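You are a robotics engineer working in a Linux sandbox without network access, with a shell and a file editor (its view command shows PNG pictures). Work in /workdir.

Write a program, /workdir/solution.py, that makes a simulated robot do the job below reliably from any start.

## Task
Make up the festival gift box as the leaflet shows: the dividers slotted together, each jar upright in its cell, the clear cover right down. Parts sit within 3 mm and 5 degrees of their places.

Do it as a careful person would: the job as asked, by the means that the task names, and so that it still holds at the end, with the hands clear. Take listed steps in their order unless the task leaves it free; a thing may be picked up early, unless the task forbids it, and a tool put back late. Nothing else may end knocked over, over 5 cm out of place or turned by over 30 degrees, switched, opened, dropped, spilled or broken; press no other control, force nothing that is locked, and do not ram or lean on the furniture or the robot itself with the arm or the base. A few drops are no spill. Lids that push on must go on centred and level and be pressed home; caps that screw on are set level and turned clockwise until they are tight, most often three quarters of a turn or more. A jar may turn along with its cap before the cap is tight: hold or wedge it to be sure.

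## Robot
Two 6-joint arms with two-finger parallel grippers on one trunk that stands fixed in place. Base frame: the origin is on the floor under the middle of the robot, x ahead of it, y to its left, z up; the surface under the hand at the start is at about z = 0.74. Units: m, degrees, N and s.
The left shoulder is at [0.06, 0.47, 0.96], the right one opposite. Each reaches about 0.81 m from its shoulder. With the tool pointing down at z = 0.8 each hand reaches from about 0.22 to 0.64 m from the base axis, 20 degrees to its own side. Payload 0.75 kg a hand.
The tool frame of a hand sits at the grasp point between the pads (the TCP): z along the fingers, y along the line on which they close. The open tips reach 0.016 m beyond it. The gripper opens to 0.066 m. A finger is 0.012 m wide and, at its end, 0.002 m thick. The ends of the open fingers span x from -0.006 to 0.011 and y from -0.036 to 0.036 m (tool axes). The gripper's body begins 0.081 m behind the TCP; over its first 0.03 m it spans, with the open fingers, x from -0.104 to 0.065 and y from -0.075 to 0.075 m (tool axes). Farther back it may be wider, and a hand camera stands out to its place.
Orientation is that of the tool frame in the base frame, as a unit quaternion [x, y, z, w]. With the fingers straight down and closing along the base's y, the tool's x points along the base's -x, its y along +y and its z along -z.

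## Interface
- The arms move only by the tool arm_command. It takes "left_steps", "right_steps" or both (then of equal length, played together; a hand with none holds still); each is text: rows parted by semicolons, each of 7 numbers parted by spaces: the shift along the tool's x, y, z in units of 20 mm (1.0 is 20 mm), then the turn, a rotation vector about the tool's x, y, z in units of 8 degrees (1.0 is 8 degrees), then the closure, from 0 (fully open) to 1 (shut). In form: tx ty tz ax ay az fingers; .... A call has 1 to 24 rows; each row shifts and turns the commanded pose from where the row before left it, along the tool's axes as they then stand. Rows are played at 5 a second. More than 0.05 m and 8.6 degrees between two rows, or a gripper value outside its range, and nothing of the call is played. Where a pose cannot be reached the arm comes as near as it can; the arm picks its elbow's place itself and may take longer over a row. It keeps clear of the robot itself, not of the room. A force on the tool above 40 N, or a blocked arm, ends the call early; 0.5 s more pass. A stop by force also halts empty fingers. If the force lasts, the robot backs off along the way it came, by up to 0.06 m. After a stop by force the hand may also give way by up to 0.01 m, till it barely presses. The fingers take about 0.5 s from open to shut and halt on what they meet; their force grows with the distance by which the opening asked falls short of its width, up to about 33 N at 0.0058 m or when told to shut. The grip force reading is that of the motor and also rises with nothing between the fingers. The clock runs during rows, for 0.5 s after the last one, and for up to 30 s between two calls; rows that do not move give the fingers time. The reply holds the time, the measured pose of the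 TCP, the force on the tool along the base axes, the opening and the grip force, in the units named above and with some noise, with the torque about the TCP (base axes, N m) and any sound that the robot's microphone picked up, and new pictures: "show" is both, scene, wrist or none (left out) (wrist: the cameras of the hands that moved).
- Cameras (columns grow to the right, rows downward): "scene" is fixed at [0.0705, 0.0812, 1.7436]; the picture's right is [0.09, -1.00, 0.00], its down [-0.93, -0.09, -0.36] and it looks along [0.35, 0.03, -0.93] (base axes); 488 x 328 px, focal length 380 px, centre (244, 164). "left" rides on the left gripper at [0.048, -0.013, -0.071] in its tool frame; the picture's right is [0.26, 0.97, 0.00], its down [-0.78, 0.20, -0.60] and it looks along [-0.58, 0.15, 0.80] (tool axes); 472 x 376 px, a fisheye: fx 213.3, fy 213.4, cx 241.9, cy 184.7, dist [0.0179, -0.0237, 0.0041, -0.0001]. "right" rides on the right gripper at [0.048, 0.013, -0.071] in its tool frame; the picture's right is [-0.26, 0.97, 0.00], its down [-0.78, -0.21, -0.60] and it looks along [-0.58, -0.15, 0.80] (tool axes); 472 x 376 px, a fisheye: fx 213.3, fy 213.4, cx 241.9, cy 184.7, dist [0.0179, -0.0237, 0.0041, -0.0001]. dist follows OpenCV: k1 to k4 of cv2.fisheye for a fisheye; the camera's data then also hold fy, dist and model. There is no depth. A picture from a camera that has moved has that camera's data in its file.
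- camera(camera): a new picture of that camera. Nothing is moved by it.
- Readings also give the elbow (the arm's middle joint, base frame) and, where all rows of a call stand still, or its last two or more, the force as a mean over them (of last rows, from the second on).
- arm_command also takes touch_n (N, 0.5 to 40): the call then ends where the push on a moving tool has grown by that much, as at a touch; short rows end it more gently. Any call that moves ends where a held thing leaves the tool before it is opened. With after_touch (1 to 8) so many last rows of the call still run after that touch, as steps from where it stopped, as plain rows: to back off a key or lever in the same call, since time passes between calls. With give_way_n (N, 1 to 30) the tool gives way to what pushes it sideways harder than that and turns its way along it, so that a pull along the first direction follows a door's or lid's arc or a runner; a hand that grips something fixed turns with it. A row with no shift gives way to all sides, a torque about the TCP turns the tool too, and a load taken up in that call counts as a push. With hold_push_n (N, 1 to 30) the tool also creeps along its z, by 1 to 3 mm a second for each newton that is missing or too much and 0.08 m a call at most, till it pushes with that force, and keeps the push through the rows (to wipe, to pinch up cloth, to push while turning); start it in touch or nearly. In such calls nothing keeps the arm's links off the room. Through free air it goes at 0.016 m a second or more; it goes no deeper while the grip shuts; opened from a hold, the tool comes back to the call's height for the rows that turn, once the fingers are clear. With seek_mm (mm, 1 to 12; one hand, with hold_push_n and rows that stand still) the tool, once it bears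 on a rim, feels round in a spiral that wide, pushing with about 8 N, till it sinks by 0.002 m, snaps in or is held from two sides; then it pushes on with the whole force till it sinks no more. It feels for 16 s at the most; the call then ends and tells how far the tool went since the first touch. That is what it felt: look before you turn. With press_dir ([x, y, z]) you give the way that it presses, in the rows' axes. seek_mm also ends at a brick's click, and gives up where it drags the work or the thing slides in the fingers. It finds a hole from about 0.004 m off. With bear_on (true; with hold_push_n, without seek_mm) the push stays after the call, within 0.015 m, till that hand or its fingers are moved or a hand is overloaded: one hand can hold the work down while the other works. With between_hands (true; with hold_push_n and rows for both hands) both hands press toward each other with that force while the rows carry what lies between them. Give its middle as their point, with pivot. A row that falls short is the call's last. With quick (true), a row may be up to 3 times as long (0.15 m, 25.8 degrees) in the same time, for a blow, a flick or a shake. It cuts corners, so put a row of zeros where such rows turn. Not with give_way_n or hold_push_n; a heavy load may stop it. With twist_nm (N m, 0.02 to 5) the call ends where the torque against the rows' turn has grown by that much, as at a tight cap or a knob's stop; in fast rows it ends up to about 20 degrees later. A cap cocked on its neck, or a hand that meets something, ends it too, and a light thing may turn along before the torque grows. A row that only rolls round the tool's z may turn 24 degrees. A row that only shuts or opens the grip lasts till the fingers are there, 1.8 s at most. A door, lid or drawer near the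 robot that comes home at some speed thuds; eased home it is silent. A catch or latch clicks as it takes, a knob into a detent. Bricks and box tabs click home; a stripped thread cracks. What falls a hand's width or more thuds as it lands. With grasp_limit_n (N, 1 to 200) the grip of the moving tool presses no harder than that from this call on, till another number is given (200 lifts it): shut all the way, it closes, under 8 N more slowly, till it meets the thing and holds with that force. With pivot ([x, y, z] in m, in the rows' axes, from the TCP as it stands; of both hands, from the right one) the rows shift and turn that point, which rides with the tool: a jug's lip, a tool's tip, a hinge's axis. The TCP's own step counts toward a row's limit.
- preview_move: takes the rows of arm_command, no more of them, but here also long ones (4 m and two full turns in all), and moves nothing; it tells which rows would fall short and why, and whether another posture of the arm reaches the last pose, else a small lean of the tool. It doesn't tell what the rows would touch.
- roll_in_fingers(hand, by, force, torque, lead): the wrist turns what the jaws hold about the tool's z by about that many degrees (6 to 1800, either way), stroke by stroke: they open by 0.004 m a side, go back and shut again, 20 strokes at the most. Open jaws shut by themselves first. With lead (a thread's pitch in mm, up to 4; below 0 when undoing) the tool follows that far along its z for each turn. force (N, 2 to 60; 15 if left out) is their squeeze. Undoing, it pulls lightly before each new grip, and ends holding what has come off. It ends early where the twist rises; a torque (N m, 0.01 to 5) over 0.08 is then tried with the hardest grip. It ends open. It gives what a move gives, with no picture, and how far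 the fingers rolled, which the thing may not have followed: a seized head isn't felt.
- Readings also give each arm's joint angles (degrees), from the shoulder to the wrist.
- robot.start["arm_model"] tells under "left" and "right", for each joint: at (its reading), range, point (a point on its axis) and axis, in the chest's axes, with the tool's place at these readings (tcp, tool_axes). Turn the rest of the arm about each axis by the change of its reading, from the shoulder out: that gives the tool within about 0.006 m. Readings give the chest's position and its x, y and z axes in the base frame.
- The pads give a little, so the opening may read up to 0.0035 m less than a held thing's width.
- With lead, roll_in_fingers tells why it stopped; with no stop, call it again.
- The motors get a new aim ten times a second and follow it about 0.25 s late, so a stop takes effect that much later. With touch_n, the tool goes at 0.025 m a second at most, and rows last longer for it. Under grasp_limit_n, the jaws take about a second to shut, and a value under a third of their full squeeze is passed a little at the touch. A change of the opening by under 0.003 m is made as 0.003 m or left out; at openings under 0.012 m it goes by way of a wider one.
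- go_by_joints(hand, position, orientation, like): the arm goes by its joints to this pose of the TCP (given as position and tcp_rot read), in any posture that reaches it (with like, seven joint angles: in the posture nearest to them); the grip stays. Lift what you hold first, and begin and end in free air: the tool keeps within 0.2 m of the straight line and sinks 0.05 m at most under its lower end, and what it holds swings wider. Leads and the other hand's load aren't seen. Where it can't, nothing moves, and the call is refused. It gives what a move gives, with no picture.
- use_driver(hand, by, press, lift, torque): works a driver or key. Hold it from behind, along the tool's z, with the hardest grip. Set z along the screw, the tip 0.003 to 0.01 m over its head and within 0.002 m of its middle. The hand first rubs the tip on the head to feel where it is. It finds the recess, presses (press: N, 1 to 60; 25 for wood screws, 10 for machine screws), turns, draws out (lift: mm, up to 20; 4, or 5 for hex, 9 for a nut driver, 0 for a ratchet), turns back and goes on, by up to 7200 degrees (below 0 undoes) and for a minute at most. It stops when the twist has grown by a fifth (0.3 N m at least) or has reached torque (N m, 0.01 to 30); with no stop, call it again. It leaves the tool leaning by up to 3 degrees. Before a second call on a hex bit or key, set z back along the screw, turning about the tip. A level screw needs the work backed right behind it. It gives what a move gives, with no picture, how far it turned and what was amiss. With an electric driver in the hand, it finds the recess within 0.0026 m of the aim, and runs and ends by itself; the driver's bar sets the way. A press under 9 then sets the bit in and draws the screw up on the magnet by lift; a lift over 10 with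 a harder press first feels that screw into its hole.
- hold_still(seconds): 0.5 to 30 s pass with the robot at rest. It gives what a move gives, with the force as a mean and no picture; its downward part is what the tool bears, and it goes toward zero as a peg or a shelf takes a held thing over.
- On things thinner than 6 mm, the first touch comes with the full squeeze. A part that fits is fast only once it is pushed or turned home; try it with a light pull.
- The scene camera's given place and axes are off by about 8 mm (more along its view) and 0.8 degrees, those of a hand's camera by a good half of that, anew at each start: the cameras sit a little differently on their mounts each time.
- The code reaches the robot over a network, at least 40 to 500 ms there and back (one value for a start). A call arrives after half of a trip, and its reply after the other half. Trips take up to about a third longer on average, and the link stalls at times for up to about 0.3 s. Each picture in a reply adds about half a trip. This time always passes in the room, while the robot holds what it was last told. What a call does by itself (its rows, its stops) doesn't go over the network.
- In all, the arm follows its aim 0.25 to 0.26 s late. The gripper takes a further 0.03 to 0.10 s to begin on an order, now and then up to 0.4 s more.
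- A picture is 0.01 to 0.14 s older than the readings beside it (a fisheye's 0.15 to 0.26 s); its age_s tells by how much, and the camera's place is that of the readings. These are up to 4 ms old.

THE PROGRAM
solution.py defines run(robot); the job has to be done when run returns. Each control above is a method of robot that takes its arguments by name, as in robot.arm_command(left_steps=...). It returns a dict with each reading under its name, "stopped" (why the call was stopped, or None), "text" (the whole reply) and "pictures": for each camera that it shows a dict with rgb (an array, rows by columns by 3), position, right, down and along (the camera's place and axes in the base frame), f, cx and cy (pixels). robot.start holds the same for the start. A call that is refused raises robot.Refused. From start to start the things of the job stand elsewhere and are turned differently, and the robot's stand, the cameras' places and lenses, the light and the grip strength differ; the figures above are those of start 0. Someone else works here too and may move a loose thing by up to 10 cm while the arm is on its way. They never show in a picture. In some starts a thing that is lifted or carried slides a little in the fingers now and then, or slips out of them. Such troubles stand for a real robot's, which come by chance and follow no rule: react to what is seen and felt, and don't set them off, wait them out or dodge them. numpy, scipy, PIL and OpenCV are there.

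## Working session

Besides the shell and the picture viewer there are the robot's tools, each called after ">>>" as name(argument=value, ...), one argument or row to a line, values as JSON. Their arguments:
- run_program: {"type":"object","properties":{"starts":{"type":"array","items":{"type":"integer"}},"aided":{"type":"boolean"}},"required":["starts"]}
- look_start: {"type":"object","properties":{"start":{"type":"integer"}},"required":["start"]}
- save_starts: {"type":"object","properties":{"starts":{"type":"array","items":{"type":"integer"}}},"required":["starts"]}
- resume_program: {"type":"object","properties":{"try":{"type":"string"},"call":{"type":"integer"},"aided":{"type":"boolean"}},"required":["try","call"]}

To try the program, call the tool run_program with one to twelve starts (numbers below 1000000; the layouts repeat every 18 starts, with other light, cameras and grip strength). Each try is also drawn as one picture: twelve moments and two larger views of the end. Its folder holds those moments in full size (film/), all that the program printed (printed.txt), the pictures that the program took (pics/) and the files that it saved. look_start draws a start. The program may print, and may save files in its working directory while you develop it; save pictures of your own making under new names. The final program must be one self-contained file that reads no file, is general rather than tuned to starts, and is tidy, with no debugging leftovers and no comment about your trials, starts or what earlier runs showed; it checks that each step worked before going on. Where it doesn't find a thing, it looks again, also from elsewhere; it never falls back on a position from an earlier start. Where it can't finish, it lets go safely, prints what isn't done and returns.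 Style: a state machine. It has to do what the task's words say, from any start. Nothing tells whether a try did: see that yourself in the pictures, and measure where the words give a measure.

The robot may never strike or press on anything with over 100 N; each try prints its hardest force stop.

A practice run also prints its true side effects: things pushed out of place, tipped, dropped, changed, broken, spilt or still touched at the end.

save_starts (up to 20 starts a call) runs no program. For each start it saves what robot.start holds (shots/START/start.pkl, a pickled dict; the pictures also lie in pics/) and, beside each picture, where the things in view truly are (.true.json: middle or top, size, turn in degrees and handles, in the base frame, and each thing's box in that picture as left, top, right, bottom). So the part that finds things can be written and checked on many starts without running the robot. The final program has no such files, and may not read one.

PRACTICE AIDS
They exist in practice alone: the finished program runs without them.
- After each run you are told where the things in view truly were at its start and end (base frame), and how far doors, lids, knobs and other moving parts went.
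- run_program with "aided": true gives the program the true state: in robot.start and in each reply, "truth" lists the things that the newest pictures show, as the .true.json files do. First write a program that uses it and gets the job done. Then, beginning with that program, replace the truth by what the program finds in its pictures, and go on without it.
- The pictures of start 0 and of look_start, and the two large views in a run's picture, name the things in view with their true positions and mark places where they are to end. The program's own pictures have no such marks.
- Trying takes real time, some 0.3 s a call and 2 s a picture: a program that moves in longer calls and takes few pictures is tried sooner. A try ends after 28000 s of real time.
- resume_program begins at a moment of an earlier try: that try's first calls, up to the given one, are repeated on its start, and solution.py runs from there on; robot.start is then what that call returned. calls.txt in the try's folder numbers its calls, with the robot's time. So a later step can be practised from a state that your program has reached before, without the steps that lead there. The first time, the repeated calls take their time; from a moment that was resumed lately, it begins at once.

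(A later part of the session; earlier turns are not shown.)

```bash
cd /workdir && cat src/25_plan.py src/30_things.py src/40_arm.py
```

```text
# ---------------------------------------------------------------- searching the table from above

CELL = 2.5 * MM
PLAN_X, PLAN_Y = np.arange(0.15, 0.78, CELL), np.arange(-0.56, 0.60, CELL)


def plan(view, camera, image, height):
    """The image as it lies on the level plane that many mm over the table, and where that plane is seen."""
    x, y = np.meshgrid(PLAN_X, PLAN_Y, indexing="ij")
    pixels = view.pixels(apply(inv(camera), np.stack([x, y, np.full_like(x, TABLE_Z + height * MM)], -1)))
    seen = view.sample(view.open, pixels)
    return view.sample(image, pixels) * seen, seen


def footprint(view, camera, image, heights):
    """1 where the image is set at all of these heights, -1 where it is clear at any, 0 where unseen."""
    plans = [plan(view, camera, image, height) for height in heights]
    return np.min([value for value, _ in plans], 0) - np.max([seen - value for value, seen in plans], 0)


def search(evidence, shape, size, yaws):
    """Score (1 at best) and level pose at which shape(x, y), in mm and within size, suits the evidence best."""
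    axis = np.arange(-int(size * MM / CELL), int(size * MM / CELL) + 1) * CELL / MM
    x, y = np.meshgrid(axis, axis, indexing="ij")
    best = (-9.0, None)
    for yaw in yaws:
        c, s = np.cos(yaw), np.sin(yaw)
        kernel = shape(c * x + s * y, c * y - s * x).astype(np.float32)
        kernel /= 2 * np.where(kernel > 0, kernel[kernel > 0].sum(), -kernel[kernel < 0].sum())
        _, score, _, (j, i) = cv2.minMaxLoc(cv2.filter2D(evidence, -1, kernel, borderType=cv2.BORDER_CONSTANT))
        if score > best[0]:
            best = (score, flat(PLAN_X[i], PLAN_Y[j], TABLE_Z, yaw))
    return best


# ---------------------------------------------------------------- the things (mm)

PLINTH, PLINTH_TOP = 94.0, 4.0
WALL_IN, GROOVE_END, WALL_OUT, RIM, FLOOR = 78.4, 82.3, 85.7, 35.0, 5.0
GROOVE_AT, GROOVE_WIDTH = 26.62, 4.1


def quarter_turns(blocks):
    out = []
    for k in range(4):
        turn = rot(UP * k * 90 * DEG).round()
        out += [(turn @ low, turn @ high, paint) for low, high, paint in blocks]
    return out


def box_blocks():
    a, b = GROOVE_AT - GROOVE_WIDTH / 2, GROOVE_AT + GROOVE_WIDTH / 2
    side = [((GROOVE_END, -WALL_OUT, PLINTH_TOP), (WALL_OUT, WALL_OUT, RIM), "red")]
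    side += [((WALL_IN, y0, FLOOR), (GROOVE_END, y1, RIM - 0.3), "red")
             for y0, y1 in ((-GROOVE_END, -b), (-a, a), (b, WALL_IN))]
    return quarter_turns(side) + [((-PLINTH, -PLINTH, 0), (PLINTH, PLINTH, PLINTH_TOP), "red"),
                                  ((-GROOVE_END, -GROOVE_END, 1), (GROOVE_END, GROOVE_END, FLOOR), "red")]


def search_box(view, camera, before):
    """The box's rough pose, turned by quarters to be nearest to the one before."""
    def shape(x, y):
        r = np.maximum(np.abs(x), np.abs(y))
        return 1.0 * ((r > 74) & (r < 88)) - 1.0 * ((r > 93) & (r < 108))

    score, place = search(footprint(view, camera, view.mask("red"), (2, RIM)), shape, 150, np.arange(-45, 45, 3) * DEG)
    if score < 0.3:
        return None
    yaw = 0.0 if before is None else yaw_of(before)
    return flat(*place[:3, 3], yaw + wrap(yaw_of(place) - yaw, 90 * DEG))


class Fingers:
    """The outlines of the two fingertips in the tool's frame."""

    OUTLINE = np.array([(14.7, 12.6, -13.6), (8.4, 0.3, 16.4), (-1.4, -0.1, 15.5), (-11.6, 2.6, -14.5)])

    def __init__(self, opening):
        points, tangents = [], []
        for side in (1, -1):
            corners = (self.OUTLINE + [0, opening / 2, 0]) * [1, side, 1] * MM
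            for a, b, count in zip(corners, corners[1:], (14, 6, 14)):
                points += list(np.linspace(a, b, count + 2)[1:-1])
                tangents += [unit(b - a) * side] * count
        self.points, self.tangents = np.array(points), np.array(tangents)

    def match(self, view, t, reach):
        def suits(sides):
            before, behind = sides(view.open)
            return ramp(behind - before, 0.2, 0.7)

        at, normals = view.across(apply(t, self.points), self.tangents @ t[:3, :3].T)
        matches = Matches(view, self.points, at, normals, find_steps(view, at, normals, reach, suits, clear=False))
        matches.expected = len(at)
        return matches


LENGTH, THICKNESS, HEIGHT, SLOT_WIDTH = 163.0, 3.0, 28.0, 4.6
BOARD_HALF, BOARD_TOP, RAIL_TOP = np.array([170.0, 100.0]), 10.0, 19.0
RACK = (-150.0, -115.0, -80.0, -45.0)


def divider_blocks(slots_up):
    """A divider lies along its x; its origin is the middle of its lower edge."""
    a, b, t = GROOVE_AT - SLOT_WIDTH / 2, GROOVE_AT + SLOT_WIDTH / 2, THICKNESS / 2
    whole, cut = ((0, HEIGHT / 2), (HEIGHT / 2, HEIGHT))[::1 if slots_up else -1]
    spans = [(-LENGTH / 2, LENGTH / 2, whole), (-LENGTH / 2, -b, cut), (-a, a, cut), (b, LENGTH / 2, cut)]
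    return [((x0, -t, z0), (x1, t, z1), "card") for x0, x1, (z0, z1) in spans]


def top_edge(view, t):
    """For the divider with this pose in the camera's frame: how much of its top edge looks gold,
    and how clearly both slots break that edge (each 0 to 1)."""
    along, aside = np.meshgrid(np.arange(-10, 10.1, 0.5), np.arange(-2, 2.1, 0.5))
    beside, golds, breaks = np.abs(along[0]) > 5, [], []
    for middle in (-GROOVE_AT, GROOVE_AT):
        pixels = view.pixels(apply(t, np.stack([along + middle, aside, 0 * along + HEIGHT], -1) * MM))
        gold, light = view.sample(view.mask("gold"), pixels), view.sample(view.value, pixels)
        row = (gold * light)[:, beside].mean(1).argmax()
        trend = np.polyval(np.polyfit(along[0, beside], light[row, beside], 1), along[0])
        golds.append(gold[row, beside].mean())
        breaks.append(np.abs(light[row] / np.maximum(trend, 0.01) - 1)[~beside].max())
    return np.mean(golds), min(breaks)


def board_blocks(racked):
    """The board with the dividers that stand in those places of its rack."""
    blocks = [((*-BOARD_HALF, 0), (*BOARD_HALF, BOARD_TOP), "wood")]
    for k in racked:
        blocks.append(((RACK[k] - THICKNESS / 2, -LENGTH / 2, RAIL_TOP),
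                       (RACK[k] + THICKNESS / 2, LENGTH / 2, BOARD_TOP + HEIGHT), "gold"))
    return blocks


def search_board(view, camera, _before):
    """The board's rough pose; its rack is at the near end."""
    def shape(x, y):
        r = np.maximum(np.abs(x) - BOARD_HALF[0], np.abs(y) - BOARD_HALF[1])
        return 1.0 * ((r > -30) & (r < -2)) - 1.0 * ((r > 4) & (r < 24))

    evidence = footprint(view, camera, np.maximum(view.mask("wood"), view.mask("gold")), (2, BOARD_TOP))
    score, place = search(evidence, shape, 230, np.arange(-44, 45, 2) * DEG)
    return place if score > 0.3 else None


JAR_RADIUS, JAR_HEIGHT, LID_HEIGHT, RING_RADIUS = 22.0, 52.0, 14.0, 18.3
TRAY_FLOOR, TRAY_RIM, TRAY_MARGIN = 4.0, 12.0, 42.0
CIRCLE = np.array([rot(UP * k * 7.5 * DEG)[:, 0] for k in range(48)])


class Lid:
    """A jar's lid with its white ring; the origin is the middle of its top."""

    def __init__(self, paint):
        self.paint = paint

    def match(self, view, t, reach):
        def suits(sides):
            inside, outside = sides(view.mask(self.paint))
            return ramp(inside - outside, 0.2, 0.7)

        eye, tangents = inv(t)[:3, 3], np.cross(UP, CIRCLE) @ t[:3, :3].T
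        near = CIRCLE @ eye > JAR_RADIUS * MM
        points = (CIRCLE * JAR_RADIUS - UP * np.where(near, LID_HEIGHT, 0.5)[:, None]) * MM
        at, normals = view.across(apply(t, points), tangents)
        matches = Matches(view, points, at, normals, find_steps(view, at, normals, reach, suits), 0.3)
        if reach <= 5:
            points = CIRCLE * RING_RADIUS * MM
            at, normals = view.across(apply(t, points), tangents)
            half_width = np.clip(1.1 * MM * view.focal[0] / np.linalg.norm(eye), 1.5, 3.5)
            found = find_lines(view, view.paleness, at, normals, reach, half_width, 0.02)
            matches += Matches(view, points, at, normals, found)
        return matches


class Packed:
    """The box together with the lids (paint, place in the box) of the jars that stand in it."""

    def __init__(self, box, lids):
        self.box, self.lids = box, lids

    def match(self, view, t, reach):
        matches = self.box.match(view, t, reach)
        for paint, point in self.lids:
            lid = Lid(paint).match(view, t @ pose(point), reach)
            lid.points, lid.weights = lid.points + point, 0.3 * lid.weights
            matches += lid
        return matches


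def search_lids(view, camera, height):
    """Paints and rough places of the lids whose tops are about that many mm over the table."""
    axis = np.arange(-13, 14) * CELL / MM
    radius = np.hypot(*np.meshgrid(axis, axis))
    inside, around = 1.0 * (radius < 19), 1.0 * ((radius > 26) & (radius < 31))
    kernel = (inside / inside.sum() - 0.5 * around / around.sum()).astype(np.float32) / 1.5
    lids = []
    for paint in ("pink", "orange", "blue"):
        mask = cv2.morphologyEx(view.mask(paint), cv2.MORPH_CLOSE, disc(2))
        scores = cv2.filter2D(footprint(view, camera, mask, (height - 9, height)), -1, kernel)
        for _ in range(6):
            _, score, _, (j, i) = cv2.minMaxLoc(scores)
            if score < 0.45:
                break
            lids.append((score, paint, np.array([PLAN_X[i], PLAN_Y[j], TABLE_Z + height * MM])))
            cv2.circle(scores, (j, i), 15, 0, -1)
    return [lid[1:] for lid in sorted(lids, key=lambda lid: -lid[0])]


def jar_blocks(paint):
    """A standing jar, roughly round; the origin is the middle of its top."""
    return [((-a, -b, low), (a, b, high), colour) for a, b in ((22, 8), (8, 22), (17, 17))
            for low, high, colour in ((-JAR_HEIGHT, -LID_HEIGHT, "card"), (-LID_HEIGHT, 0, paint))]


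COVER_HALF, COVER_TOP, RIBBON_HALF, BOW_TOP = 89.5, 57.4, 5.3, 79.0


class Cover:
    """The clear cover's gold edges and ribbons; the origin is the middle of its lower rim."""

    def __init__(self):
        h, top, r = COVER_HALF, COVER_TOP, RIBBON_HALF
        self.wires = self.samples([((h, -h, top), (h, h, top), 32)])
        self.ribbons = self.samples([((24, -r, top), (h, -r, top), 12), ((h, r, top), (24, r, top), 12)])

    @staticmethod
    def samples(segments):
        points, tangents = [], []
        for k in range(4):
            for a, b, count in segments:
                a, b = np.array([a, b]) @ rot(UP * k * 90 * DEG).T * MM
                points += list(np.linspace(a, b, count + 2)[1:-1])
                tangents += [unit(b - a)] * count
        return np.array(points), np.array(tangents)

    def match(self, view, t, reach):
        def suits(sides):
            inside, outside = sides(view.mask("gold"))
            return ramp(inside - outside, 0.2, 0.7)

        points, tangents = self.ribbons
        at, normals = view.across(apply(t, points), tangents @ t[:3, :3].T)
        matches = Matches(view, points, at, normals, find_steps(view, at, normals, reach, suits))
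        points, tangents = self.wires
        at, normals = view.across(apply(t, points), tangents @ t[:3, :3].T)
        half_width = np.clip(1.6 * MM * view.focal[0] / np.linalg.norm(t[:3, 3]), 2, 3.5)
        found = find_lines(view, view.yellowness, at, normals, reach, half_width, 0.05)
        return matches + Matches(view, points, at, normals, found)


def cover_blocks():
    return [((-COVER_HALF, -COVER_HALF, 0), (COVER_HALF, COVER_HALF, COVER_TOP), "card"),
            ((-25, -25, COVER_TOP), (25, 25, BOW_TOP), "card")]


def search_cover(view, camera, height):
    """The rough pose of the cover whose rim is about that many mm over the table."""
    def shape(x, y):
        across, along = np.minimum(np.abs(x), np.abs(y)), np.maximum(np.abs(x), np.abs(y))
        return (along < 85) * (1.0 * ((across < 5) | (np.hypot(x, y) < 12)) - 1.0 * ((across > 11) & (along > 30)
                                                                                    & (across < 24)))

    evidence = footprint(view, camera, view.mask("gold"), (height + COVER_TOP,))
    score, place = search(evidence, shape, 100, np.arange(-45, 45, 3) * DEG)
    return pose(UP * height * MM) @ place if score > 0.25 else None


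# ---------------------------------------------------------------- the arms

OPEN = 66.0
REACH, WRIST = 0.580, 0.2  # m from the shoulder to the wrist at most, and from there to the TCP
MOST_LEAN = 42 * DEG
ROW = np.repeat([20 * MM, 8 * DEG], 3)  # the units of arm_command
JOINTS = [0, 1, 3, 4, 5, 6]  # the readings that belong to moving joints
MASSES = np.array([0.8, 0.9, 0.9])  # kg of upper arm, forearm and hand
DEAD_BAND = np.array([0.17, 1.15, 0.48, 0.14, 0.19, 0.28]) * DEG  # first guess; each arm learns its own


class Trouble(Exception):
    """A step did not work."""

    weight = 1


class Missing(Trouble):
    """A search of the whole table was in vain."""

    weight = 4


class Arm:
    """One arm: its kinematics, its readings, and moves that make up for the joints' friction.

    `errors` (joint offsets, sag under load, camera mount) turn read poses into true ones; the Scene learns them."""

    ERROR_SIGMAS = np.r_[np.array([1.0, 1.0, 1.0, 2.5, 2.5, 2.5]) * DEG, np.array([0.1, 0.1, 0.3]) * DEG,
                         np.array([4, 4, 7]) * MM, np.full(3, 0.5 * DEG)]

    def __init__(self, robot, side):
        self.robot, self.side = robot, side
        start, model = robot.start, robot.start["arm_model"][side]
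        chest = pose(start["chest position"], np.array(start["chest axes"]).T)
        self.zero = np.radians(model["at"])[JOINTS]
        self.limits = np.radians(model["range"])[JOINTS]
        self.points = apply(chest, np.array(model["point"])[JOINTS])
        self.axes = unit(np.array(model["axis"])[JOINTS] @ chest[:3, :3].T)
        self.tip = chest @ pose(model["tcp"], Rotation.from_matrix(np.array(model["tool_axes"]).T).as_matrix())
        self.shoulder = self.points[1]
        self.errors = np.zeros(len(self.ERROR_SIGMAS))
        self.white = None
        view = View(start["pictures"][side])
        self.mount = inv(self.read_pose(start)) @ view.read_pose
        self.take(start)
        self.command, self.opening = self.read_pose(start), OPEN
        # Per joint: where the dead band of (command - angle) is centred, its half width, and their covariance.
        self.band = np.c_[np.zeros(6), DEAD_BAND]
        self.band_cov = np.array([np.diag([0.4 * DEG, 0.3 * width]) ** 2 for width in DEAD_BAND])

    # ---- kinematics

    def chain(self, q):
        """The tool's pose, its Jacobian and the joints' gravity torques."""
        turn, shift, axes, points = np.eye(3), np.zeros(3), [], []
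        for axis, point, angle in zip(self.axes, self.points, q - self.zero):
            axes.append(turn @ axis)
            points.append(turn @ point + shift)
            turn = turn @ rot(axis * angle)
            shift = points[-1] - turn @ point
        tool, axes, points = pose(shift, turn) @ self.tip, np.array(axes), np.array(points)
        centres = (points[[1, 2, 4]] + [points[2], points[4], tool[:3, 3]]) / 2
        levers = centres[None] - points[:, None]
        moments = (axes[:, 1, None] * levers[..., 0] - axes[:, 0, None] * levers[..., 1]) * 9.81 * MASSES
        torques = (moments * (np.arange(6)[:, None] < [2, 4, 6])).sum(1)
        return tool, np.vstack([np.cross(axes, tool[:3, 3] - points).T, axes.T]), torques

    def solve(self, target, q):
        scale = np.repeat([1, 0.2], 3)
        for _ in range(40):
            tool, jacobian, _ = self.chain(q)
            error = np.r_[target[:3, 3] - tool[:3, 3], rotvec(target[:3, :3] @ tool[:3, :3].T)] * scale
            if np.linalg.norm(error) < 1e-6:
                return q
            jacobian = jacobian * scale[:, None]
            step = np.linalg.solve(jacobian.T @ jacobian + 1e-6 * np.eye(6), jacobian.T @ error)
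            q = q + step * min(1, 0.3 / np.abs(step).max())
        raise Trouble(f"the {self.side} arm cannot reach there")

    def bend(self, q, errors):
        """True less read joint angles."""
        bend = errors[:6].copy()
        bend[[1, 2, 4]] += errors[6:9] * self.chain(q)[2][[1, 2, 4]]
        return bend

    def tool(self, q=None, errors=None):
        q, errors = self.q if q is None else q, self.errors if errors is None else errors
        return self.chain(q + self.bend(q, errors))[0]

    def lens(self, errors=None):
        """The camera's pose in the tool's frame."""
        return self.mount @ to_pose((self.errors if errors is None else errors)[9:])

    def joints_for(self, target, q):
        """The readings at which the tool is truly at the target."""
        true = self.solve(target, q + self.bend(q, self.errors))
        q = true - self.bend(true, self.errors)
        if ((q < self.limits[:, 0]) | (q > self.limits[:, 1])).any():
            raise Trouble(f"the {self.side} arm's joints cannot go there")
        return q

    def stretch(self, target):
        return np.linalg.norm(apply(target, [0, 0, -WRIST]) - self.shoulder)

    def azimuth(self, position):
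        return np.arctan2(position[1] - self.shoulder[1], position[0] - self.shoulder[0])

    def lean_for(self, position, heading):
        """The least lean with which the hand reaches the position; beyond MOST_LEAN if none does."""
        leans, offset = np.arange(0, MOST_LEAN, DEG), position - self.shoulder
        ahead = offset[0] * np.cos(heading) + offset[1] * np.sin(heading)
        outward = np.cos(leans) * offset[2] - np.sin(leans) * ahead
        stretches = np.sqrt(offset @ offset + WRIST ** 2 + 2 * WRIST * outward)
        if stretches.min() > REACH:
            return MOST_LEAN + (stretches.min() - REACH) / WRIST
        return leans[np.argmax(stretches <= REACH)]

    def facing(self, place, period=np.pi):
        """The place, turned by a multiple of the period so that its x points away from the shoulder."""
        off = yaw_of(place) - self.azimuth(place[:3, 3])
        return place @ flat(0, 0, 0, wrap(off, period) - off)

    # ---- readings

    def read_pose(self, reply):
        return pose(reply[self.side + "_position"], Rotation.from_quat(reply[self.side + "_tcp_rot"]).as_matrix())

    def take(self, reply):
        self.q = self.solve(self.read_pose(reply), np.radians(reply[self.side + "_joint angles"])[JOINTS])
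        self.width = reply[self.side + "_gripper_width"] / MM
        self.support = reply[self.side + "_ft_force"][2]
        self.stopped = reply.get("stopped") or next((key for key in reply if "out of reach" in key), None)

    def view(self, reply=None):
        """A new picture from the hand's camera, or the one in the reply."""
        reply = reply or self.robot.camera(camera=self.side)
        view = View(reply["pictures"][self.side], self.white)
        view.arm, view.q, view.opening = self, self.solve(view.read_pose @ inv(self.mount), self.q), self.width
        self.white = view.white
        return view

    # ---- moves

    def slack(self, q, direction):
        """What the command must lead the joints by to move them in these directions (-1 to 1)."""
        extra = np.array([0, 0.16 * DEG * (self.chain(q)[2][1] - 8), 0, 0, 0, 0])
        return self.band[:, 0] - extra + direction * np.maximum(self.band[:, 1] + extra, 0)

    def learn(self, direction, shortfall):
        """A Kalman step for each joint's dead band."""
        for j in np.nonzero(np.abs(direction) > 0.99)[0]:
            h = np.array([1.0, direction[j]])
            gain = self.band_cov[j] @ h / (h @ self.band_cov[j] @ h + (0.12 * DEG) ** 2)
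            self.band[j] += gain * np.clip(shortfall[j], -2 * DEG, 2 * DEG)
            self.band_cov[j] -= np.outer(gain, h @ self.band_cov[j])

    def steps(self, rows):
        text = "; ".join(" ".join(f"{value:.5f}" for value in (*row, 1 - self.opening / OPEN)) for row in rows)
        return {self.side + "_steps": text}

    def play(self, commands, **options):
        """Sends joint commands as rows."""
        rows, command = [], self.command
        for q in commands:
            aim, parts = self.chain(q)[0], 2
            while parts > 1:
                row = to_six(inv(command) @ aim) / ROW
                parts = 1 + int(max(np.linalg.norm(row[:3]) / 2.4, np.linalg.norm(row[3:])))
                rows.append(row / parts)
                command = command @ to_pose(row / parts * ROW)
        for first in range(0, len(rows), 24):
            part = np.round(rows[first:first + 24], 5)
            reply = self.robot.arm_command(**self.steps(part), **options)
            self.take(reply)
            for row in part:
                self.command = self.command @ to_pose(row * ROW)
            if self.stopped:
                self.command = self.read_pose(reply)
                self.band_cov[:, 0, 0] += DEAD_BAND ** 2
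                raise Trouble(f"the {self.side} arm was stopped: {self.stopped}")

    def path(self, targets, step=30.0):
        """Joint readings on straight lines through true poses, at most `step` mm apart, and the ways they move."""
        path, directions, start = [self.q], [], self.tool()
        for target in targets:
            shift, turn = target[:3, 3] - start[:3, 3], rotvec(start[:3, :3].T @ target[:3, :3])
            count = int(np.ceil(1.5 * max(np.linalg.norm(shift) / (step * MM),
                                          np.linalg.norm(turn) / (min(step / 4, 6.5) * DEG), 0.1)))
            shares = np.linspace(0, 1, count + 1)
            shares = shares * shares * (3 - 2 * shares)
            for share, part in zip(shares[1:], np.diff(shares)):
                path.append(self.joints_for(pose(start[:3, 3] + shift * share, start[:3, :3] @ rot(turn * share)),
                                            path[-1]))
                directions.append(np.clip((path[-1] - path[-2]) / part / (0.07 * DEG), -1, 1))
            start = target
        return np.array(path), directions

    def has_way(self, targets):
        """Whether the arm gets through these poses, and a little lower, with its wrist bent and clear of the robot."""
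        try:
            path = self.path(targets + [raised(targets[-1], -12)])[0]
        except Trouble:
            return False
        if np.abs(path[:, 4]).min() < 15 * DEG:
            return False
        aims = [self.command] + [self.chain(q + self.slack(q, 0))[0] for q in path[::-4][::-1]]
        rows = [to_six(inv(a) @ b) / ROW for a, b in zip(aims, aims[1:])]
        return "fall short" not in self.robot.preview_move(**self.steps(rows))["text"]

    def move(self, *targets, step=30.0, free=True):
        """Straight through true poses. In free air the arm learns its friction."""
        path, directions = self.path(targets, step)
        commands = [q + self.slack(q, direction) for q, direction in zip(path, [0.8 * directions[0]] + directions)]
        self.band_cov[:, 0, 0] += (0.03 * DEG) ** 2 + (0.008 * np.abs(np.diff(path, axis=0)).sum()) ** 2 / 4
        self.band_cov[:, 1, 1] += (0.02 * DEAD_BAND) ** 2
        self.play(commands + [commands[-1]] * 2 + [path[-1] + self.slack(path[-1], 0)])
        blocked = free and self.support > 11 and self.tool()[2, 3] > targets[-1][2, 3] + 2 * MM
        if blocked or self.miss(targets[-1]) > 25:
            self.grip(self.opening)
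            raise Trouble(f"the {self.side} arm falls short")
        if free:
            self.learn(directions[-1], path[-1] - self.q)

    def miss(self, target):
        """How far (mm) the tool, or what lies within a hand's width of it, is off the target; height counts less."""
        tool = self.tool()
        shift, turn = tool[:3, 3] - target[:3, 3], rotvec(tool[:3, :3] @ target[:3, :3].T)
        return np.linalg.norm(np.r_[shift * [1, 1, 0.3], 0.06 * turn]) / MM

    def reach(self, *targets, within=1.0, step=30.0, free=True):
        self.move(*targets, step=step, free=free)
        for _ in range(4 if free else 2):
            if self.miss(targets[-1]) < within:
                break
            self.move(targets[-1], step=10, free=free)

    def within_reach(self, target):
        """The pose, drawn towards the shoulder if the arm is too short for it."""
        inward = unit((self.shoulder - target[:3, 3]) * [1, 1, 0])
        return pose(inward * max(0, self.stretch(target) - REACH - 12 * MM)) @ target

    def rise(self, height, free=True):
        self.move(self.within_reach(raised(self.tool(), height)), step=14, free=free)

    def unwind(self):
        """Rolls the hand back if it is near the end of its range."""
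        if abs(self.q[5]) > 100 * DEG:
            self.move(*(self.tool(self.q * [1, 1, 1, 1, 1, share]) for share in (0.6, 0.2)))

    def grip(self, opening, **options):
        self.opening = opening
        self.play([self.q + self.slack(self.q, 0)] * 4, **options)
```

```bash
cd /workdir && sed -n 1,480p src/60_job.py
```

```text
# ---------------------------------------------------------------- the job

TRAVEL_Z = TABLE_Z + 135 * MM
PITCH = 2 * GROOVE_AT
DEPTH = RIM - FLOOR
WALL_MIDDLE = (WALL_IN + WALL_OUT) / 2
PAD = np.array([3.0, 0.0, 0.0]) * MM
CELLS = ([("pink", (0, 0))] + [("orange", cell) for cell in ((0, -1), (1, 0), (-1, 0), (0, 1))]
         + [("blue", cell) for cell in ((1, -1), (-1, -1), (1, 1), (-1, 1))])
DIVIDER_GRIP = np.array([-PITCH, 0, HEIGHT]) * MM
WEAVE = ((0.5, -1.5), (-1.5, 1.5), (-3.5, -1.5), (-5.5, 1), (-7, 0))  # mm over the rim, mm aside
BOW = UP * BOW_TOP * MM
WORK_AREA = np.array([(0.33, -0.36, 0.7), (0.58, 0.42, 0.9)])  # what the hands look at
FREE_ROOM = np.array([(0.12, -0.56, 0.7), (0.67, 0.58, 1.2)])  # where they have room
SWEEP = [np.array([0.44, y, TABLE_Z]) for y in (0.33, 0.08, -0.1, -0.28)]
# Points of the hand, 56 mm open, in the tool's frame: the fingers' edges and the gripper's body.
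HAND = np.array([(3 + x * (9 - 0.27 * z), y * side, z) for z in (16, 5, -10, -25, -45) for x in (-1, 1)
                 for y in (28, 36 - 0.4 * z) for side in (-1, 1)]
                + list(itertools.product(np.linspace(-104, 65, 7), np.linspace(-75, 75, 7), (-81, -111)))) * MM


def apart(a, b):
    """The level distance (mm) between two poses."""
    return np.linalg.norm(a[:2, 3] - b[:2, 3]) / MM


def rectangle(place, half):
    """Points round a level rectangle."""
    t = np.linspace(-1, 1, 25)
    edges = np.vstack([np.c_[t, t * 0 + s] for s in (-1, 1)] + [np.c_[t * 0 + s, t] for s in (-1, 1)])
    return apply(place, np.c_[edges * half * MM, np.zeros(len(edges))])


def gap(place, points):
    """How far (mm) the points stay from the plinth of a box in that place."""
    return np.abs(apply(inv(place), points)[:, :2]).max(1).min() / MM - PLINTH


def by_cost(options):
    return sorted(options, key=lambda option: option[0])


def beneath(t):
    """The point of the table under a pose."""
    return np.r_[t[:2, 3], TABLE_Z]


def between(a, b, share):
    return flat(*(a[:3, 3] + share * (b[:3, 3] - a[:3, 3])), yaw_of(a) + share * wrap(yaw_of(b) - yaw_of(a)))


def grasp(point, heading, lean, depth):
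    """The tool's pose with the fingertips that many mm under a point, and the pads astride it."""
    rotation = hand_down(heading, lean)
    tips = rotation @ (PAD + [0, 0, 16 * MM])
    return pose(point - tips + rotation[:, 2] * depth * MM / np.cos(lean), rotation)


def divider_seat(number):
    """Where a divider belongs in the box: 0 and 1 with their slots up, 2 and 3 across them."""
    return flat(0, 0, 0, number // 2 * 90 * DEG) @ pose(np.array([0, GROOVE_AT * (1 - number % 2 * 2), FLOOR]) * MM)


def lid_seat(number):
    """Where a jar's lid belongs in the box, turned to a diagonal, where the fingers have room."""
    return flat(*np.r_[np.array(CELLS[number][1]) * PITCH, FLOOR + JAR_HEIGHT] * MM, 45 * DEG)


COVER_SEAT = pose(UP * PLINTH_TOP * MM)


def rack_place(number):
    return flat(RACK[number] * MM, 0, BOARD_TOP * MM, 90 * DEG)


def by_corners(near, far):
    """A divider's pose in its seat's frame from its lower corners: near (along, aside, up), far (aside, up); mm."""
    rotation = rot(UP * (far[0] - near[1]) / LENGTH) @ rot([0, (near[2] - far[1]) / LENGTH, 0])
    return pose((np.array(near) - [LENGTH / 2, 0, 0]) * MM, rotation) @ pose((LENGTH / 2 * MM, 0, 0))


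def shifts(t, points):
    """How far (mm) the pose shifts these points (mm)."""
    return apply(t, np.array(points) * MM) / MM - points


DIVIDER_CORNERS = [(-LENGTH / 2, 0, 0), (LENGTH / 2, 0, 0)]
JAR_ENDS = [(0, 0, 0), (0, 0, -JAR_HEIGHT)]
COVER_CORNERS = [(x, y, 0) for x in (-COVER_HALF, COVER_HALF) for y in (-COVER_HALF, COVER_HALF)]


class Load:
    """A part for a hand: its model, its seat in the box, the covariance of its slips and the state that seats it.

    `held` is its pose in the tool's frame; a `watcher` is the other hand, looking on."""

    def __init__(self, arm, model, seat, slip, state, number=None, watcher=None):
        self.arm, self.model, self.seat, self.slip, self.state = arm, model, seat, slip, state
        self.number, self.watcher = number, watcher
        self.held = self.origin = self.width = self.rack = None
        self.setbacks = 0
        self.tried = []  # where it was to be set down


class Bench:
    """What is known of the things on the table, and the skills for looking at them and handling them."""

    def __init__(self, robot):
        self.arms = self.left, self.right = Arm(robot, "left"), Arm(robot, "right")
        self.start = robot.start
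        self.scene = Scene(self.arms, ["box", "board"])
        self.racked = dict.fromkeys(range(4))  # place in the rack: slots up?
        self.seated = []  # the dividers that are right down
        self.unchecked = None  # the divider or cover that was let go at the box and is not yet seen to be down
        self.jars = []  # (paint, top of the lid) of the jars outside the box
        self.shunned = []  # where a jar did not come to hand
        self.filled = {}  # cell: top of the lid in the box
        self.centrings = [0] * len(CELLS)
        self.inspected = self.disturbed = self.covered = False
        self.box = self.tray = self.cover = self.load = self.fallen = None
        self.mishap = SWEEP[0]  # where the last setback was
        self.busy = self.left  # the arm that last went for a thing
        self.pulls = self.rescues = 0
        self.random = np.random.RandomState(0)  # Varies the grasp from one attempt to the next.
        self.models = {}

    def progress(self):
        return len(self.seated) + len(self.filled) + self.covered

    def off_centre(self, number):
        return np.linalg.norm((self.filled[number] - lid_seat(number)[:3, 3])[:2]) / MM

    def astray(self):
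        """A cell whose jar is worth setting nearer to the middle; the jar just set is held to a finer limit."""
        for k in self.filled:
            limit = 2 + 0.2 * self.centrings[k] if k == list(self.filled)[-1] and not self.inspected else 2.7
            if self.off_centre(k) > limit and self.centrings[k] < 5:
                return k
        return None

    def lost(self):
        """The paints of which a jar is neither in its cell nor known to stand outside the box."""
        wanted = [CELLS[k][0] for k in range(len(CELLS)) if k not in self.filled]
        return [paint for paint in PAINTS if wanted.count(paint) > [jar[0] for jar in self.jars].count(paint)]

    def undone(self):
        missing = [f"divider {k + 1} is not seated" for k in range(4) if k not in self.seated]
        for k, (paint, cell) in enumerate(CELLS):
            if k not in self.filled or self.off_centre(k) > 3:
                missing.append(f"the {paint} jar is not in its place in cell {cell}")
        return missing + ([] if self.covered else ["the cover is not right down"])

    # ---- moving about

    def route(self, arm, target):
        """Up, across and down to the target."""
        here, load = arm.tool(), self.load
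        height = TRAVEL_Z + (25 * MM if load and load.arm is arm and isinstance(load.model, Cover) else 0)
        return [arm.within_reach(raised(t, (height - t[2, 3]) / MM)) for t in (here, target)
                if t[2, 3] < height - 8 * MM and apart(here, target) > 15] + [target]

    def travel(self, arm, target, within=None):
        stops = self.route(arm, target)
        arm.reach(*stops, within=within) if within else arm.move(*stops)

    def clearance(self, points):
        """How far (mm) the points stay from the table and from what is known to stand on it."""
        things = [(self.box, WALL_OUT, 0, RIM), (self.scene.where("board"), BOARD_HALF, 0, RAIL_TOP)]
        things += [(pose(top), 0, JAR_RADIUS, FLOOR + JAR_HEIGHT) for _, top in self.standing()]
        things += [] if self.cover is None else [(self.cover, COVER_HALF, 0, BOARD_TOP + COVER_TOP)]
        heights = (points[:, 2] - TABLE_Z) / MM
        beside = np.linalg.norm((points[:, None] - self.tray)[..., :2], axis=-1).min(1) / MM - 5
        room = np.minimum(heights - TRAY_FLOOR, np.maximum(beside, heights - TRAY_RIM))
        for place, half, radius, top in things:
            beyond = np.abs(apply(inv(place), points)[:, :2]) / MM - half
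            beside = np.linalg.norm(np.maximum(beyond, 0), axis=1) + np.minimum(beyond.max(1), 0) - radius
            room = np.minimum(room, np.maximum(beside, heights - top))
        return room.min()

    def best_way(self, options):
        """Among (cost, arm, target) a cheap one that leaves the hand room and to which the arm has a way."""
        options = [(cost, arm, target) for cost, arm, target in options if arm.stretch(raised(target, 50)) < REACH
                   and np.array_equal(apply(target, HAND), np.clip(apply(target, HAND), *FREE_ROOM))]
        options = [(cost + (4 * max(0, 6 - self.clearance(apply(target, HAND))) + 8 * self.random.rand()) * DEG,
                    arm, target) for cost, arm, target in by_cost(options)[:1200]]
        for _, arm, target in by_cost(options)[:80]:
            if arm.has_way(self.route(arm, target)):
                return arm, target
        raise Trouble("no hand has a way there")

    def other(self, arm):
        return self.left if arm is self.right else self.right

    def make_room(self, arm, place, room=330):
        """Parks the other hand if it is within that many mm of the place."""
        if apart(self.other(arm).tool(), place) < room:
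            self.park(self.other(arm))

    def park(self, arm):
        position = np.array([0.27, 0.75 * arm.shoulder[1], 0.98])
        target = pose(position, hand_down(arm.azimuth(position)))
        if arm.miss(target) > 40:
            arm.opening = OPEN
            self.travel(arm, target)

    @staticmethod
    def vantage(arm, point, distance, turn, least, ahead=14):
        """The tool's pose that has the point that many mm from the camera and degrees ahead of the fingers."""
        for lean in np.arange(least * DEG, MOST_LEAN + 10 * DEG, 2 * DEG):
            rotation = hand_down(arm.azimuth(point) + turn * DEG, lean)
            ray = rotation @ [-np.sin(ahead * DEG), 0, np.cos(ahead * DEG)]
            target = pose(point - ray * distance * MM - rotation @ arm.mount[:3, 3], rotation)
            target[2, 3] = max(target[2, 3], TRAVEL_Z - 5 * MM)
            if arm.stretch(target) < REACH:
                break
        return arm.within_reach(target)

    def look(self, arm, point, distance, turn=0, lean=6):
        """A picture of the point from that many mm away, with the hand turned and leant by that many degrees."""
        target = self.vantage(arm, np.clip(point, *WORK_AREA), distance, turn, lean)
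        self.make_room(arm, target)
        self.travel(arm, target)
        return arm.view()

    def post(self, arm):
        """Puts the idle hand where it sees the box from the side."""
        target = self.vantage(arm, raised(self.box, 25)[:3, 3], 330, 10 * np.sign(arm.shoulder[1]), 32, 22)
        if arm.miss(target) > 25:
            arm.opening = OPEN
            self.travel(arm, target)

    def nearer(self, point):
        return min(self.arms, key=lambda arm: np.linalg.norm(point - arm.shoulder))

    @staticmethod
    def lean_for(arm, places, point, height):
        """The lean with which a hand, headed along their x, reaches that point of these places and that much higher."""
        return max(3 * DEG, *(arm.lean_for(apply(t, point) + UP * height * MM, yaw_of(t)) for t in places))

    def divider_hand(self, source, seat):
        """The lean and the arm that suit carrying a divider between these places, and the places as it faces them."""
        options = []
        for arm in self.arms:
            places = [arm.facing(source), arm.facing(seat)]
            options.append((self.lean_for(arm, places, DIVIDER_GRIP, 50), arm, places))
        return by_cost(options)[0]

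    # ---- seeing

    def model(self, blocks):
        key = repr(blocks)
        if key not in self.models:
            self.models[key] = Solid(blocks)
        return self.models[key]

    def contents(self):
        """Blocks without paint for what stands in the box."""
        blocks = []
        for number in self.seated:
            ends = np.array([(-LENGTH, -THICKNESS, 0), (LENGTH, THICKNESS, 2 * HEIGHT)]) / 2
            blocks.append((*(apply(divider_seat(number), ends * MM) / MM).round(2), ""))
        for number in self.filled:
            top = lid_seat(number)[:3, 3] / MM
            blocks += [(top - [a, b, JAR_HEIGHT], top + [a, b, 1], "") for a, b in ((23, 10), (10, 23), (19, 19))]
        return blocks

    def box_solid(self):
        return self.model(box_blocks() + self.contents())

    def see_box(self, view):
        lids = [(CELLS[number][0], point) for number, point in self.filled.items()]
        place = self.scene.sight(view, "box", Packed(self.box_solid(), lids), search_box, 0.25)
        if place is not None:
            self.box = place = camera_of(view) @ place
        return place

    def see_board(self, view):
        place = self.scene.sight(view, "board", self.model(board_blocks(self.racked)), search_board, 0.4)
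        return None if place is None else camera_of(view) @ place

    @staticmethod
    def fit(view, model, guess, covariance, least):
        """The fit of a thing that is about where it is guessed (in the camera's frame), or None."""
        fit = best_fit(view, model, guess, covariance, reaches_for(view, guess, covariance, 60), 4)
        note("see", view, fit)
        return fit if fit.share > least and fit.support > 12 else None

    def see(self, view, model, guess, covariance, least):
        return self.see_best(view, model, [guess], covariance, least)

    def see_best(self, view, model, guesses, covariance, least):
        """The pose that the picture supports best among fits from these guesses, or None."""
        fits = [self.fit(view, model, inv(camera_of(view)) @ guess, covariance, least) for guess in guesses]
        fit = max(filter(None, fits), key=lambda fit: fit.support - fit.surprise, default=None)
        return None if fit is None else camera_of(view) @ fit.pose

    def see_divider(self, view, load):
        """The offset from its seat of a divider in the box, which is right down or caught on the slots or the rim."""
        if self.see_box(view) is None:
            return None
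        heights = ((0, 0), (HEIGHT / 2, HEIGHT / 2), (5, DEPTH), (DEPTH, 5), (DEPTH, DEPTH))
        guesses = [self.box @ load.seat @ by_corners((0, 0, near), (0, far)) for near, far in heights]
        model = Screened(load.model, self.box_solid(), inv(camera_of(view)) @ self.box)
        place = self.see_best(view, model, guesses, spread(1, 0.35, 3, 0.4, 2, 0.25), 0.27)
        return None if place is None else inv(self.box @ load.seat) @ place

    def see_cover(self, view):
        guesses = [search_cover(view, camera_of(view), height) for height in (BOARD_TOP, RIM + 10)]
        cover = self.see_best(view, Cover(), [t for t in guesses if t is not None], spread(8, 8, 8, 3, 3, 4), 0.45)
        self.cover = self.cover if cover is None else cover

    def see_packed(self, view, numbers):
        """Where the lids of the jars in these cells are in the box; those that are not seen are left out."""
        box, lids = self.see_box(view), {}
        for k in numbers if box is not None else ():
            lid = self.see(view, Lid(CELLS[k][0]), box @ lid_seat(k), spread(2, 2, 0.5, 0.5, 0.5, 0.1), 0.3)
            if lid is not None:
                lids[k] = (inv(box) @ lid)[:3, 3]
        return lids

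    def standing(self):
        """Paint and top of each jar that is known to stand, outside the box or in it."""
        return self.jars + [(CELLS[k][0], apply(self.box, point)) for k, point in self.filled.items()]

    def known(self):
        """The solids that are known to be on the table, with their poses."""
        things = [(box_blocks(), self.box), (board_blocks(self.racked), self.scene.where("board"))]
        things += [(divider_blocks(k < 2), self.box @ divider_seat(k)) for k in self.seated]
        things += [(jar_blocks(paint), pose(top)) for paint, top in self.standing()]
        things += [] if self.cover is None else [(cover_blocks(), self.cover)]
        return [(self.model(blocks), place) for blocks, place in things]

    def in_box(self, point):
        return self.box is not None and gap(self.box, point[None]) < 0

    def see_jars(self, view):
        for paint, point in search_lids(view, camera_of(view), TRAY_FLOOR + JAR_HEIGHT):
            if not self.in_box(point) and all(np.linalg.norm(point - spot) > 30 * MM for spot in self.shunned):
                lid = self.see(view, Lid(paint), pose(point), spread(4, 4, 3, 1, 1, 0.1), 0.3)
                if lid is not None:
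                    self.forget_jar(lid[:3, 3])
                    self.jars.append((paint, lid[:3, 3]))

    def forget_jar(self, point):
        self.jars = [jar for jar in self.jars if np.linalg.norm(jar[1] - point) > 35 * MM]

    def see_all(self, view):
        self.see_box(view)
        self.see_board(view)
        self.see_jars(view)
        self.see_cover(view)

    def search(self, what, found, near=None):
        """Looks from one place after another until found() holds."""
        for turn in (0, 35, -35):
            for point in ([] if near is None else [near]) + SWEEP:
                if found():
                    return
                self.see_all(self.look(self.nearer(point), point, 280, turn))
        if not found():
            raise Missing(f"cannot find {what}")

    def spot(self, point, finders):
        """Looks at the point from three sides, then at what shows of a fallen thing; returns its finder and pose."""
        views = []
        for least in (0.6, 0.8):
            for turn, lean in ((45, 25), (-45, 25), (0, 6)):
                views.append(self.look(self.nearer(point), point, 250, turn, lean))
                self.see_all(views[-1])
                if not finders():
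                    return None
            rating, place, finder = max(((*each.search(views), each) for each in finders()), key=lambda find: find[0])
            if rating < least * finder.SURE:
                return None
            if rating > finder.SURE and apart(place, pose(point)) < 90:
                break
            point = beneath(place)
        self.rescues += 1
        if self.rescues > 25:
            raise Missing("things keep falling")
        return finder, place

    # ---- planning

    def strain(self, box):
        """The largest lean that the hands need for a box in that place."""
        board = self.scene.where("board")
        leans = [self.divider_hand(board @ rack_place(k), box @ divider_seat(k))[0] for k in range(4)]
        cover = self.right.facing(box @ flat(0, 0, 0, 45 * DEG), 90 * DEG)
        corner = self.left.facing(box @ lid_seat(5), 90 * DEG)
        leans += [0.7 * self.lean_for(self.right, [cover], BOW, 50), self.lean_for(self.left, [corner], 0 * UP, 60)]
        return max(leans)

    def work_place(self, box):
        """A free place on the table in which both hands reach the box well."""
        fixed = np.vstack([self.tray, rectangle(self.scene.where("board"), BOARD_HALF)])
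        things = np.vstack([fixed] + [rectangle(pose(point), np.full(2, JAR_RADIUS)) for _, point in self.jars]
                           + ([] if self.cover is None else [rectangle(self.cover, COVER_HALF)]))
        places = []
        for yaw in np.arange(-12, 31, 6) * DEG:
            nearest = fixed[:, 0].min() + PLINTH * MM * (abs(np.cos(yaw)) + abs(np.sin(yaw)))
            for x in nearest + np.array([0, 15, 30, 60]) * MM:
                places += [flat(x, y, TABLE_Z, yaw) for y in np.arange(-0.1, 0.25, 0.008)]
        places = [place for place in places if gap(place, things) > 12]
        places.sort(key=lambda t: self.strain(t) + (0.3 * apart(t, box) - 2 * min(gap(t, things), 30)) * MM)
        for place in places:
            if all(gap(between(box, place, share), things) > min(5, gap(box, things)) for share in (0.25, 0.5, 0.75)):
                return place
        return box

    def divider_load(self, source):
        """The next divider as a load, its place as the hand faces it, and the hand's pose on it."""
        number = len(self.seated)
        lean, arm, (place, seat) = self.divider_hand(source, self.box @ divider_seat(number))
        note("divider", arm.side, lean / DEG)
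        load = Load(arm, self.model(divider_blocks(number < 2)), inv(self.box) @ seat,
                    spread(1.5, 0.3, 2, 0.5, 1.5, 0.3, about=DIVIDER_GRIP), self.seat_divider, number, self.other(arm))
        return load, place, grasp(DIVIDER_GRIP, 0, lean + 5 * DEG, 13)

    def jar_load(self, number, point, turns):
        """The jar for that cell as a load, its place as the hand faces it, and the hand's pose on it."""
        others = np.array([top for _, top in self.standing()] + [(9, 9, 9)])
        others = others[np.linalg.norm(others - point, axis=1) > JAR_RADIUS * MM]
        options = []
        for arm in self.arms:
            seat = arm.facing(self.box @ lid_seat(number), 90 * DEG)
            for yaw in turns(arm, seat):
                place = flat(*point, yaw)
                fingers = apply(place, np.array([(0, 36, 0), (0, -36, 0)]) * MM)
                room = np.linalg.norm((others[:, None] - fingers)[..., :2], axis=-1).min() / MM - JAR_RADIUS
                lean = self.lean_for(arm, [place, seat], 0 * UP, 60)
                cost = lean + 0.05 * abs(wrap(yaw - yaw_of(seat))) + max(0, 14 - room) * 3 * DEG
                options.append((cost, lean, arm, place, seat))
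        _, lean, arm, place, seat = by_cost(options)[0]
        load = Load(arm, Lid(CELLS[number][0]), inv(self.box) @ seat, spread(2, 0.6, 2, 0.6, 2, 0.1), self.seat_jar,
                    number)
        return load, place, grasp(0 * UP, 0, lean, 18)

    # ---- handling

    def pick(self, load, place, hold, see, opening, force, widths):
        """Comes down on a thing in steps, with see(view, place) telling anew where it is, and grips it."""
        arm = self.busy = load.arm
        self.make_room(arm, place)
        self.make_room(arm, self.box, 120 if load.watcher else 330)
        arm.opening, closing = opening, (place @ hold)[:3, 1]
        for height, within in ((70, 5), (28, 3), (0, 1.3)):
            above = pose(unit(UP - closing * closing[2]) * height * MM)
            target = above @ place @ hold
            self.travel(arm, target, within) if height == 70 else arm.reach(target, within=within, step=12 + height)
            place = see(arm.view(), place)
            if place is None or arm.miss(above @ place @ hold) > 4 + height / 2:
                raise Trouble("a thing is not where it was")
        arm.grip(0, grasp_limit_n=force)
        note("grip", arm.width)
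        if not widths[0] < arm.width < widths[1]:
            raise Trouble("the grip missed")
        load.width, load.held = arm.width, inv(arm.tool()) @ place
        load.held[1, 3] -= apply(load.held, hold[:3, 3])[1]
        load.origin, self.load = arm.tool() @ load.held, load

    def goal(self, offset):
        """The tool's pose that brings the load to that offset from its seat."""
        return self.box @ self.load.seat @ offset @ inv(self.load.held)

    def offset(self):
        return inv(self.box @ self.load.seat) @ self.load.arm.tool() @ self.load.held

    def watch(self):
        """Looks at the box and the load; returns the load's offset from its seat."""
        load = self.load
        views = [arm.view() for arm in (load.watcher, load.arm) if arm]
        boxes = [self.see_box(view) for view in views]
        if any(box is None for box in boxes):
            raise Trouble("the box is not where it was")
        tool, covariance = load.arm.tool(views[-1].q), load.slip
        for view, box in zip(views, boxes):
            box = inv(camera_of(view)) @ box
```

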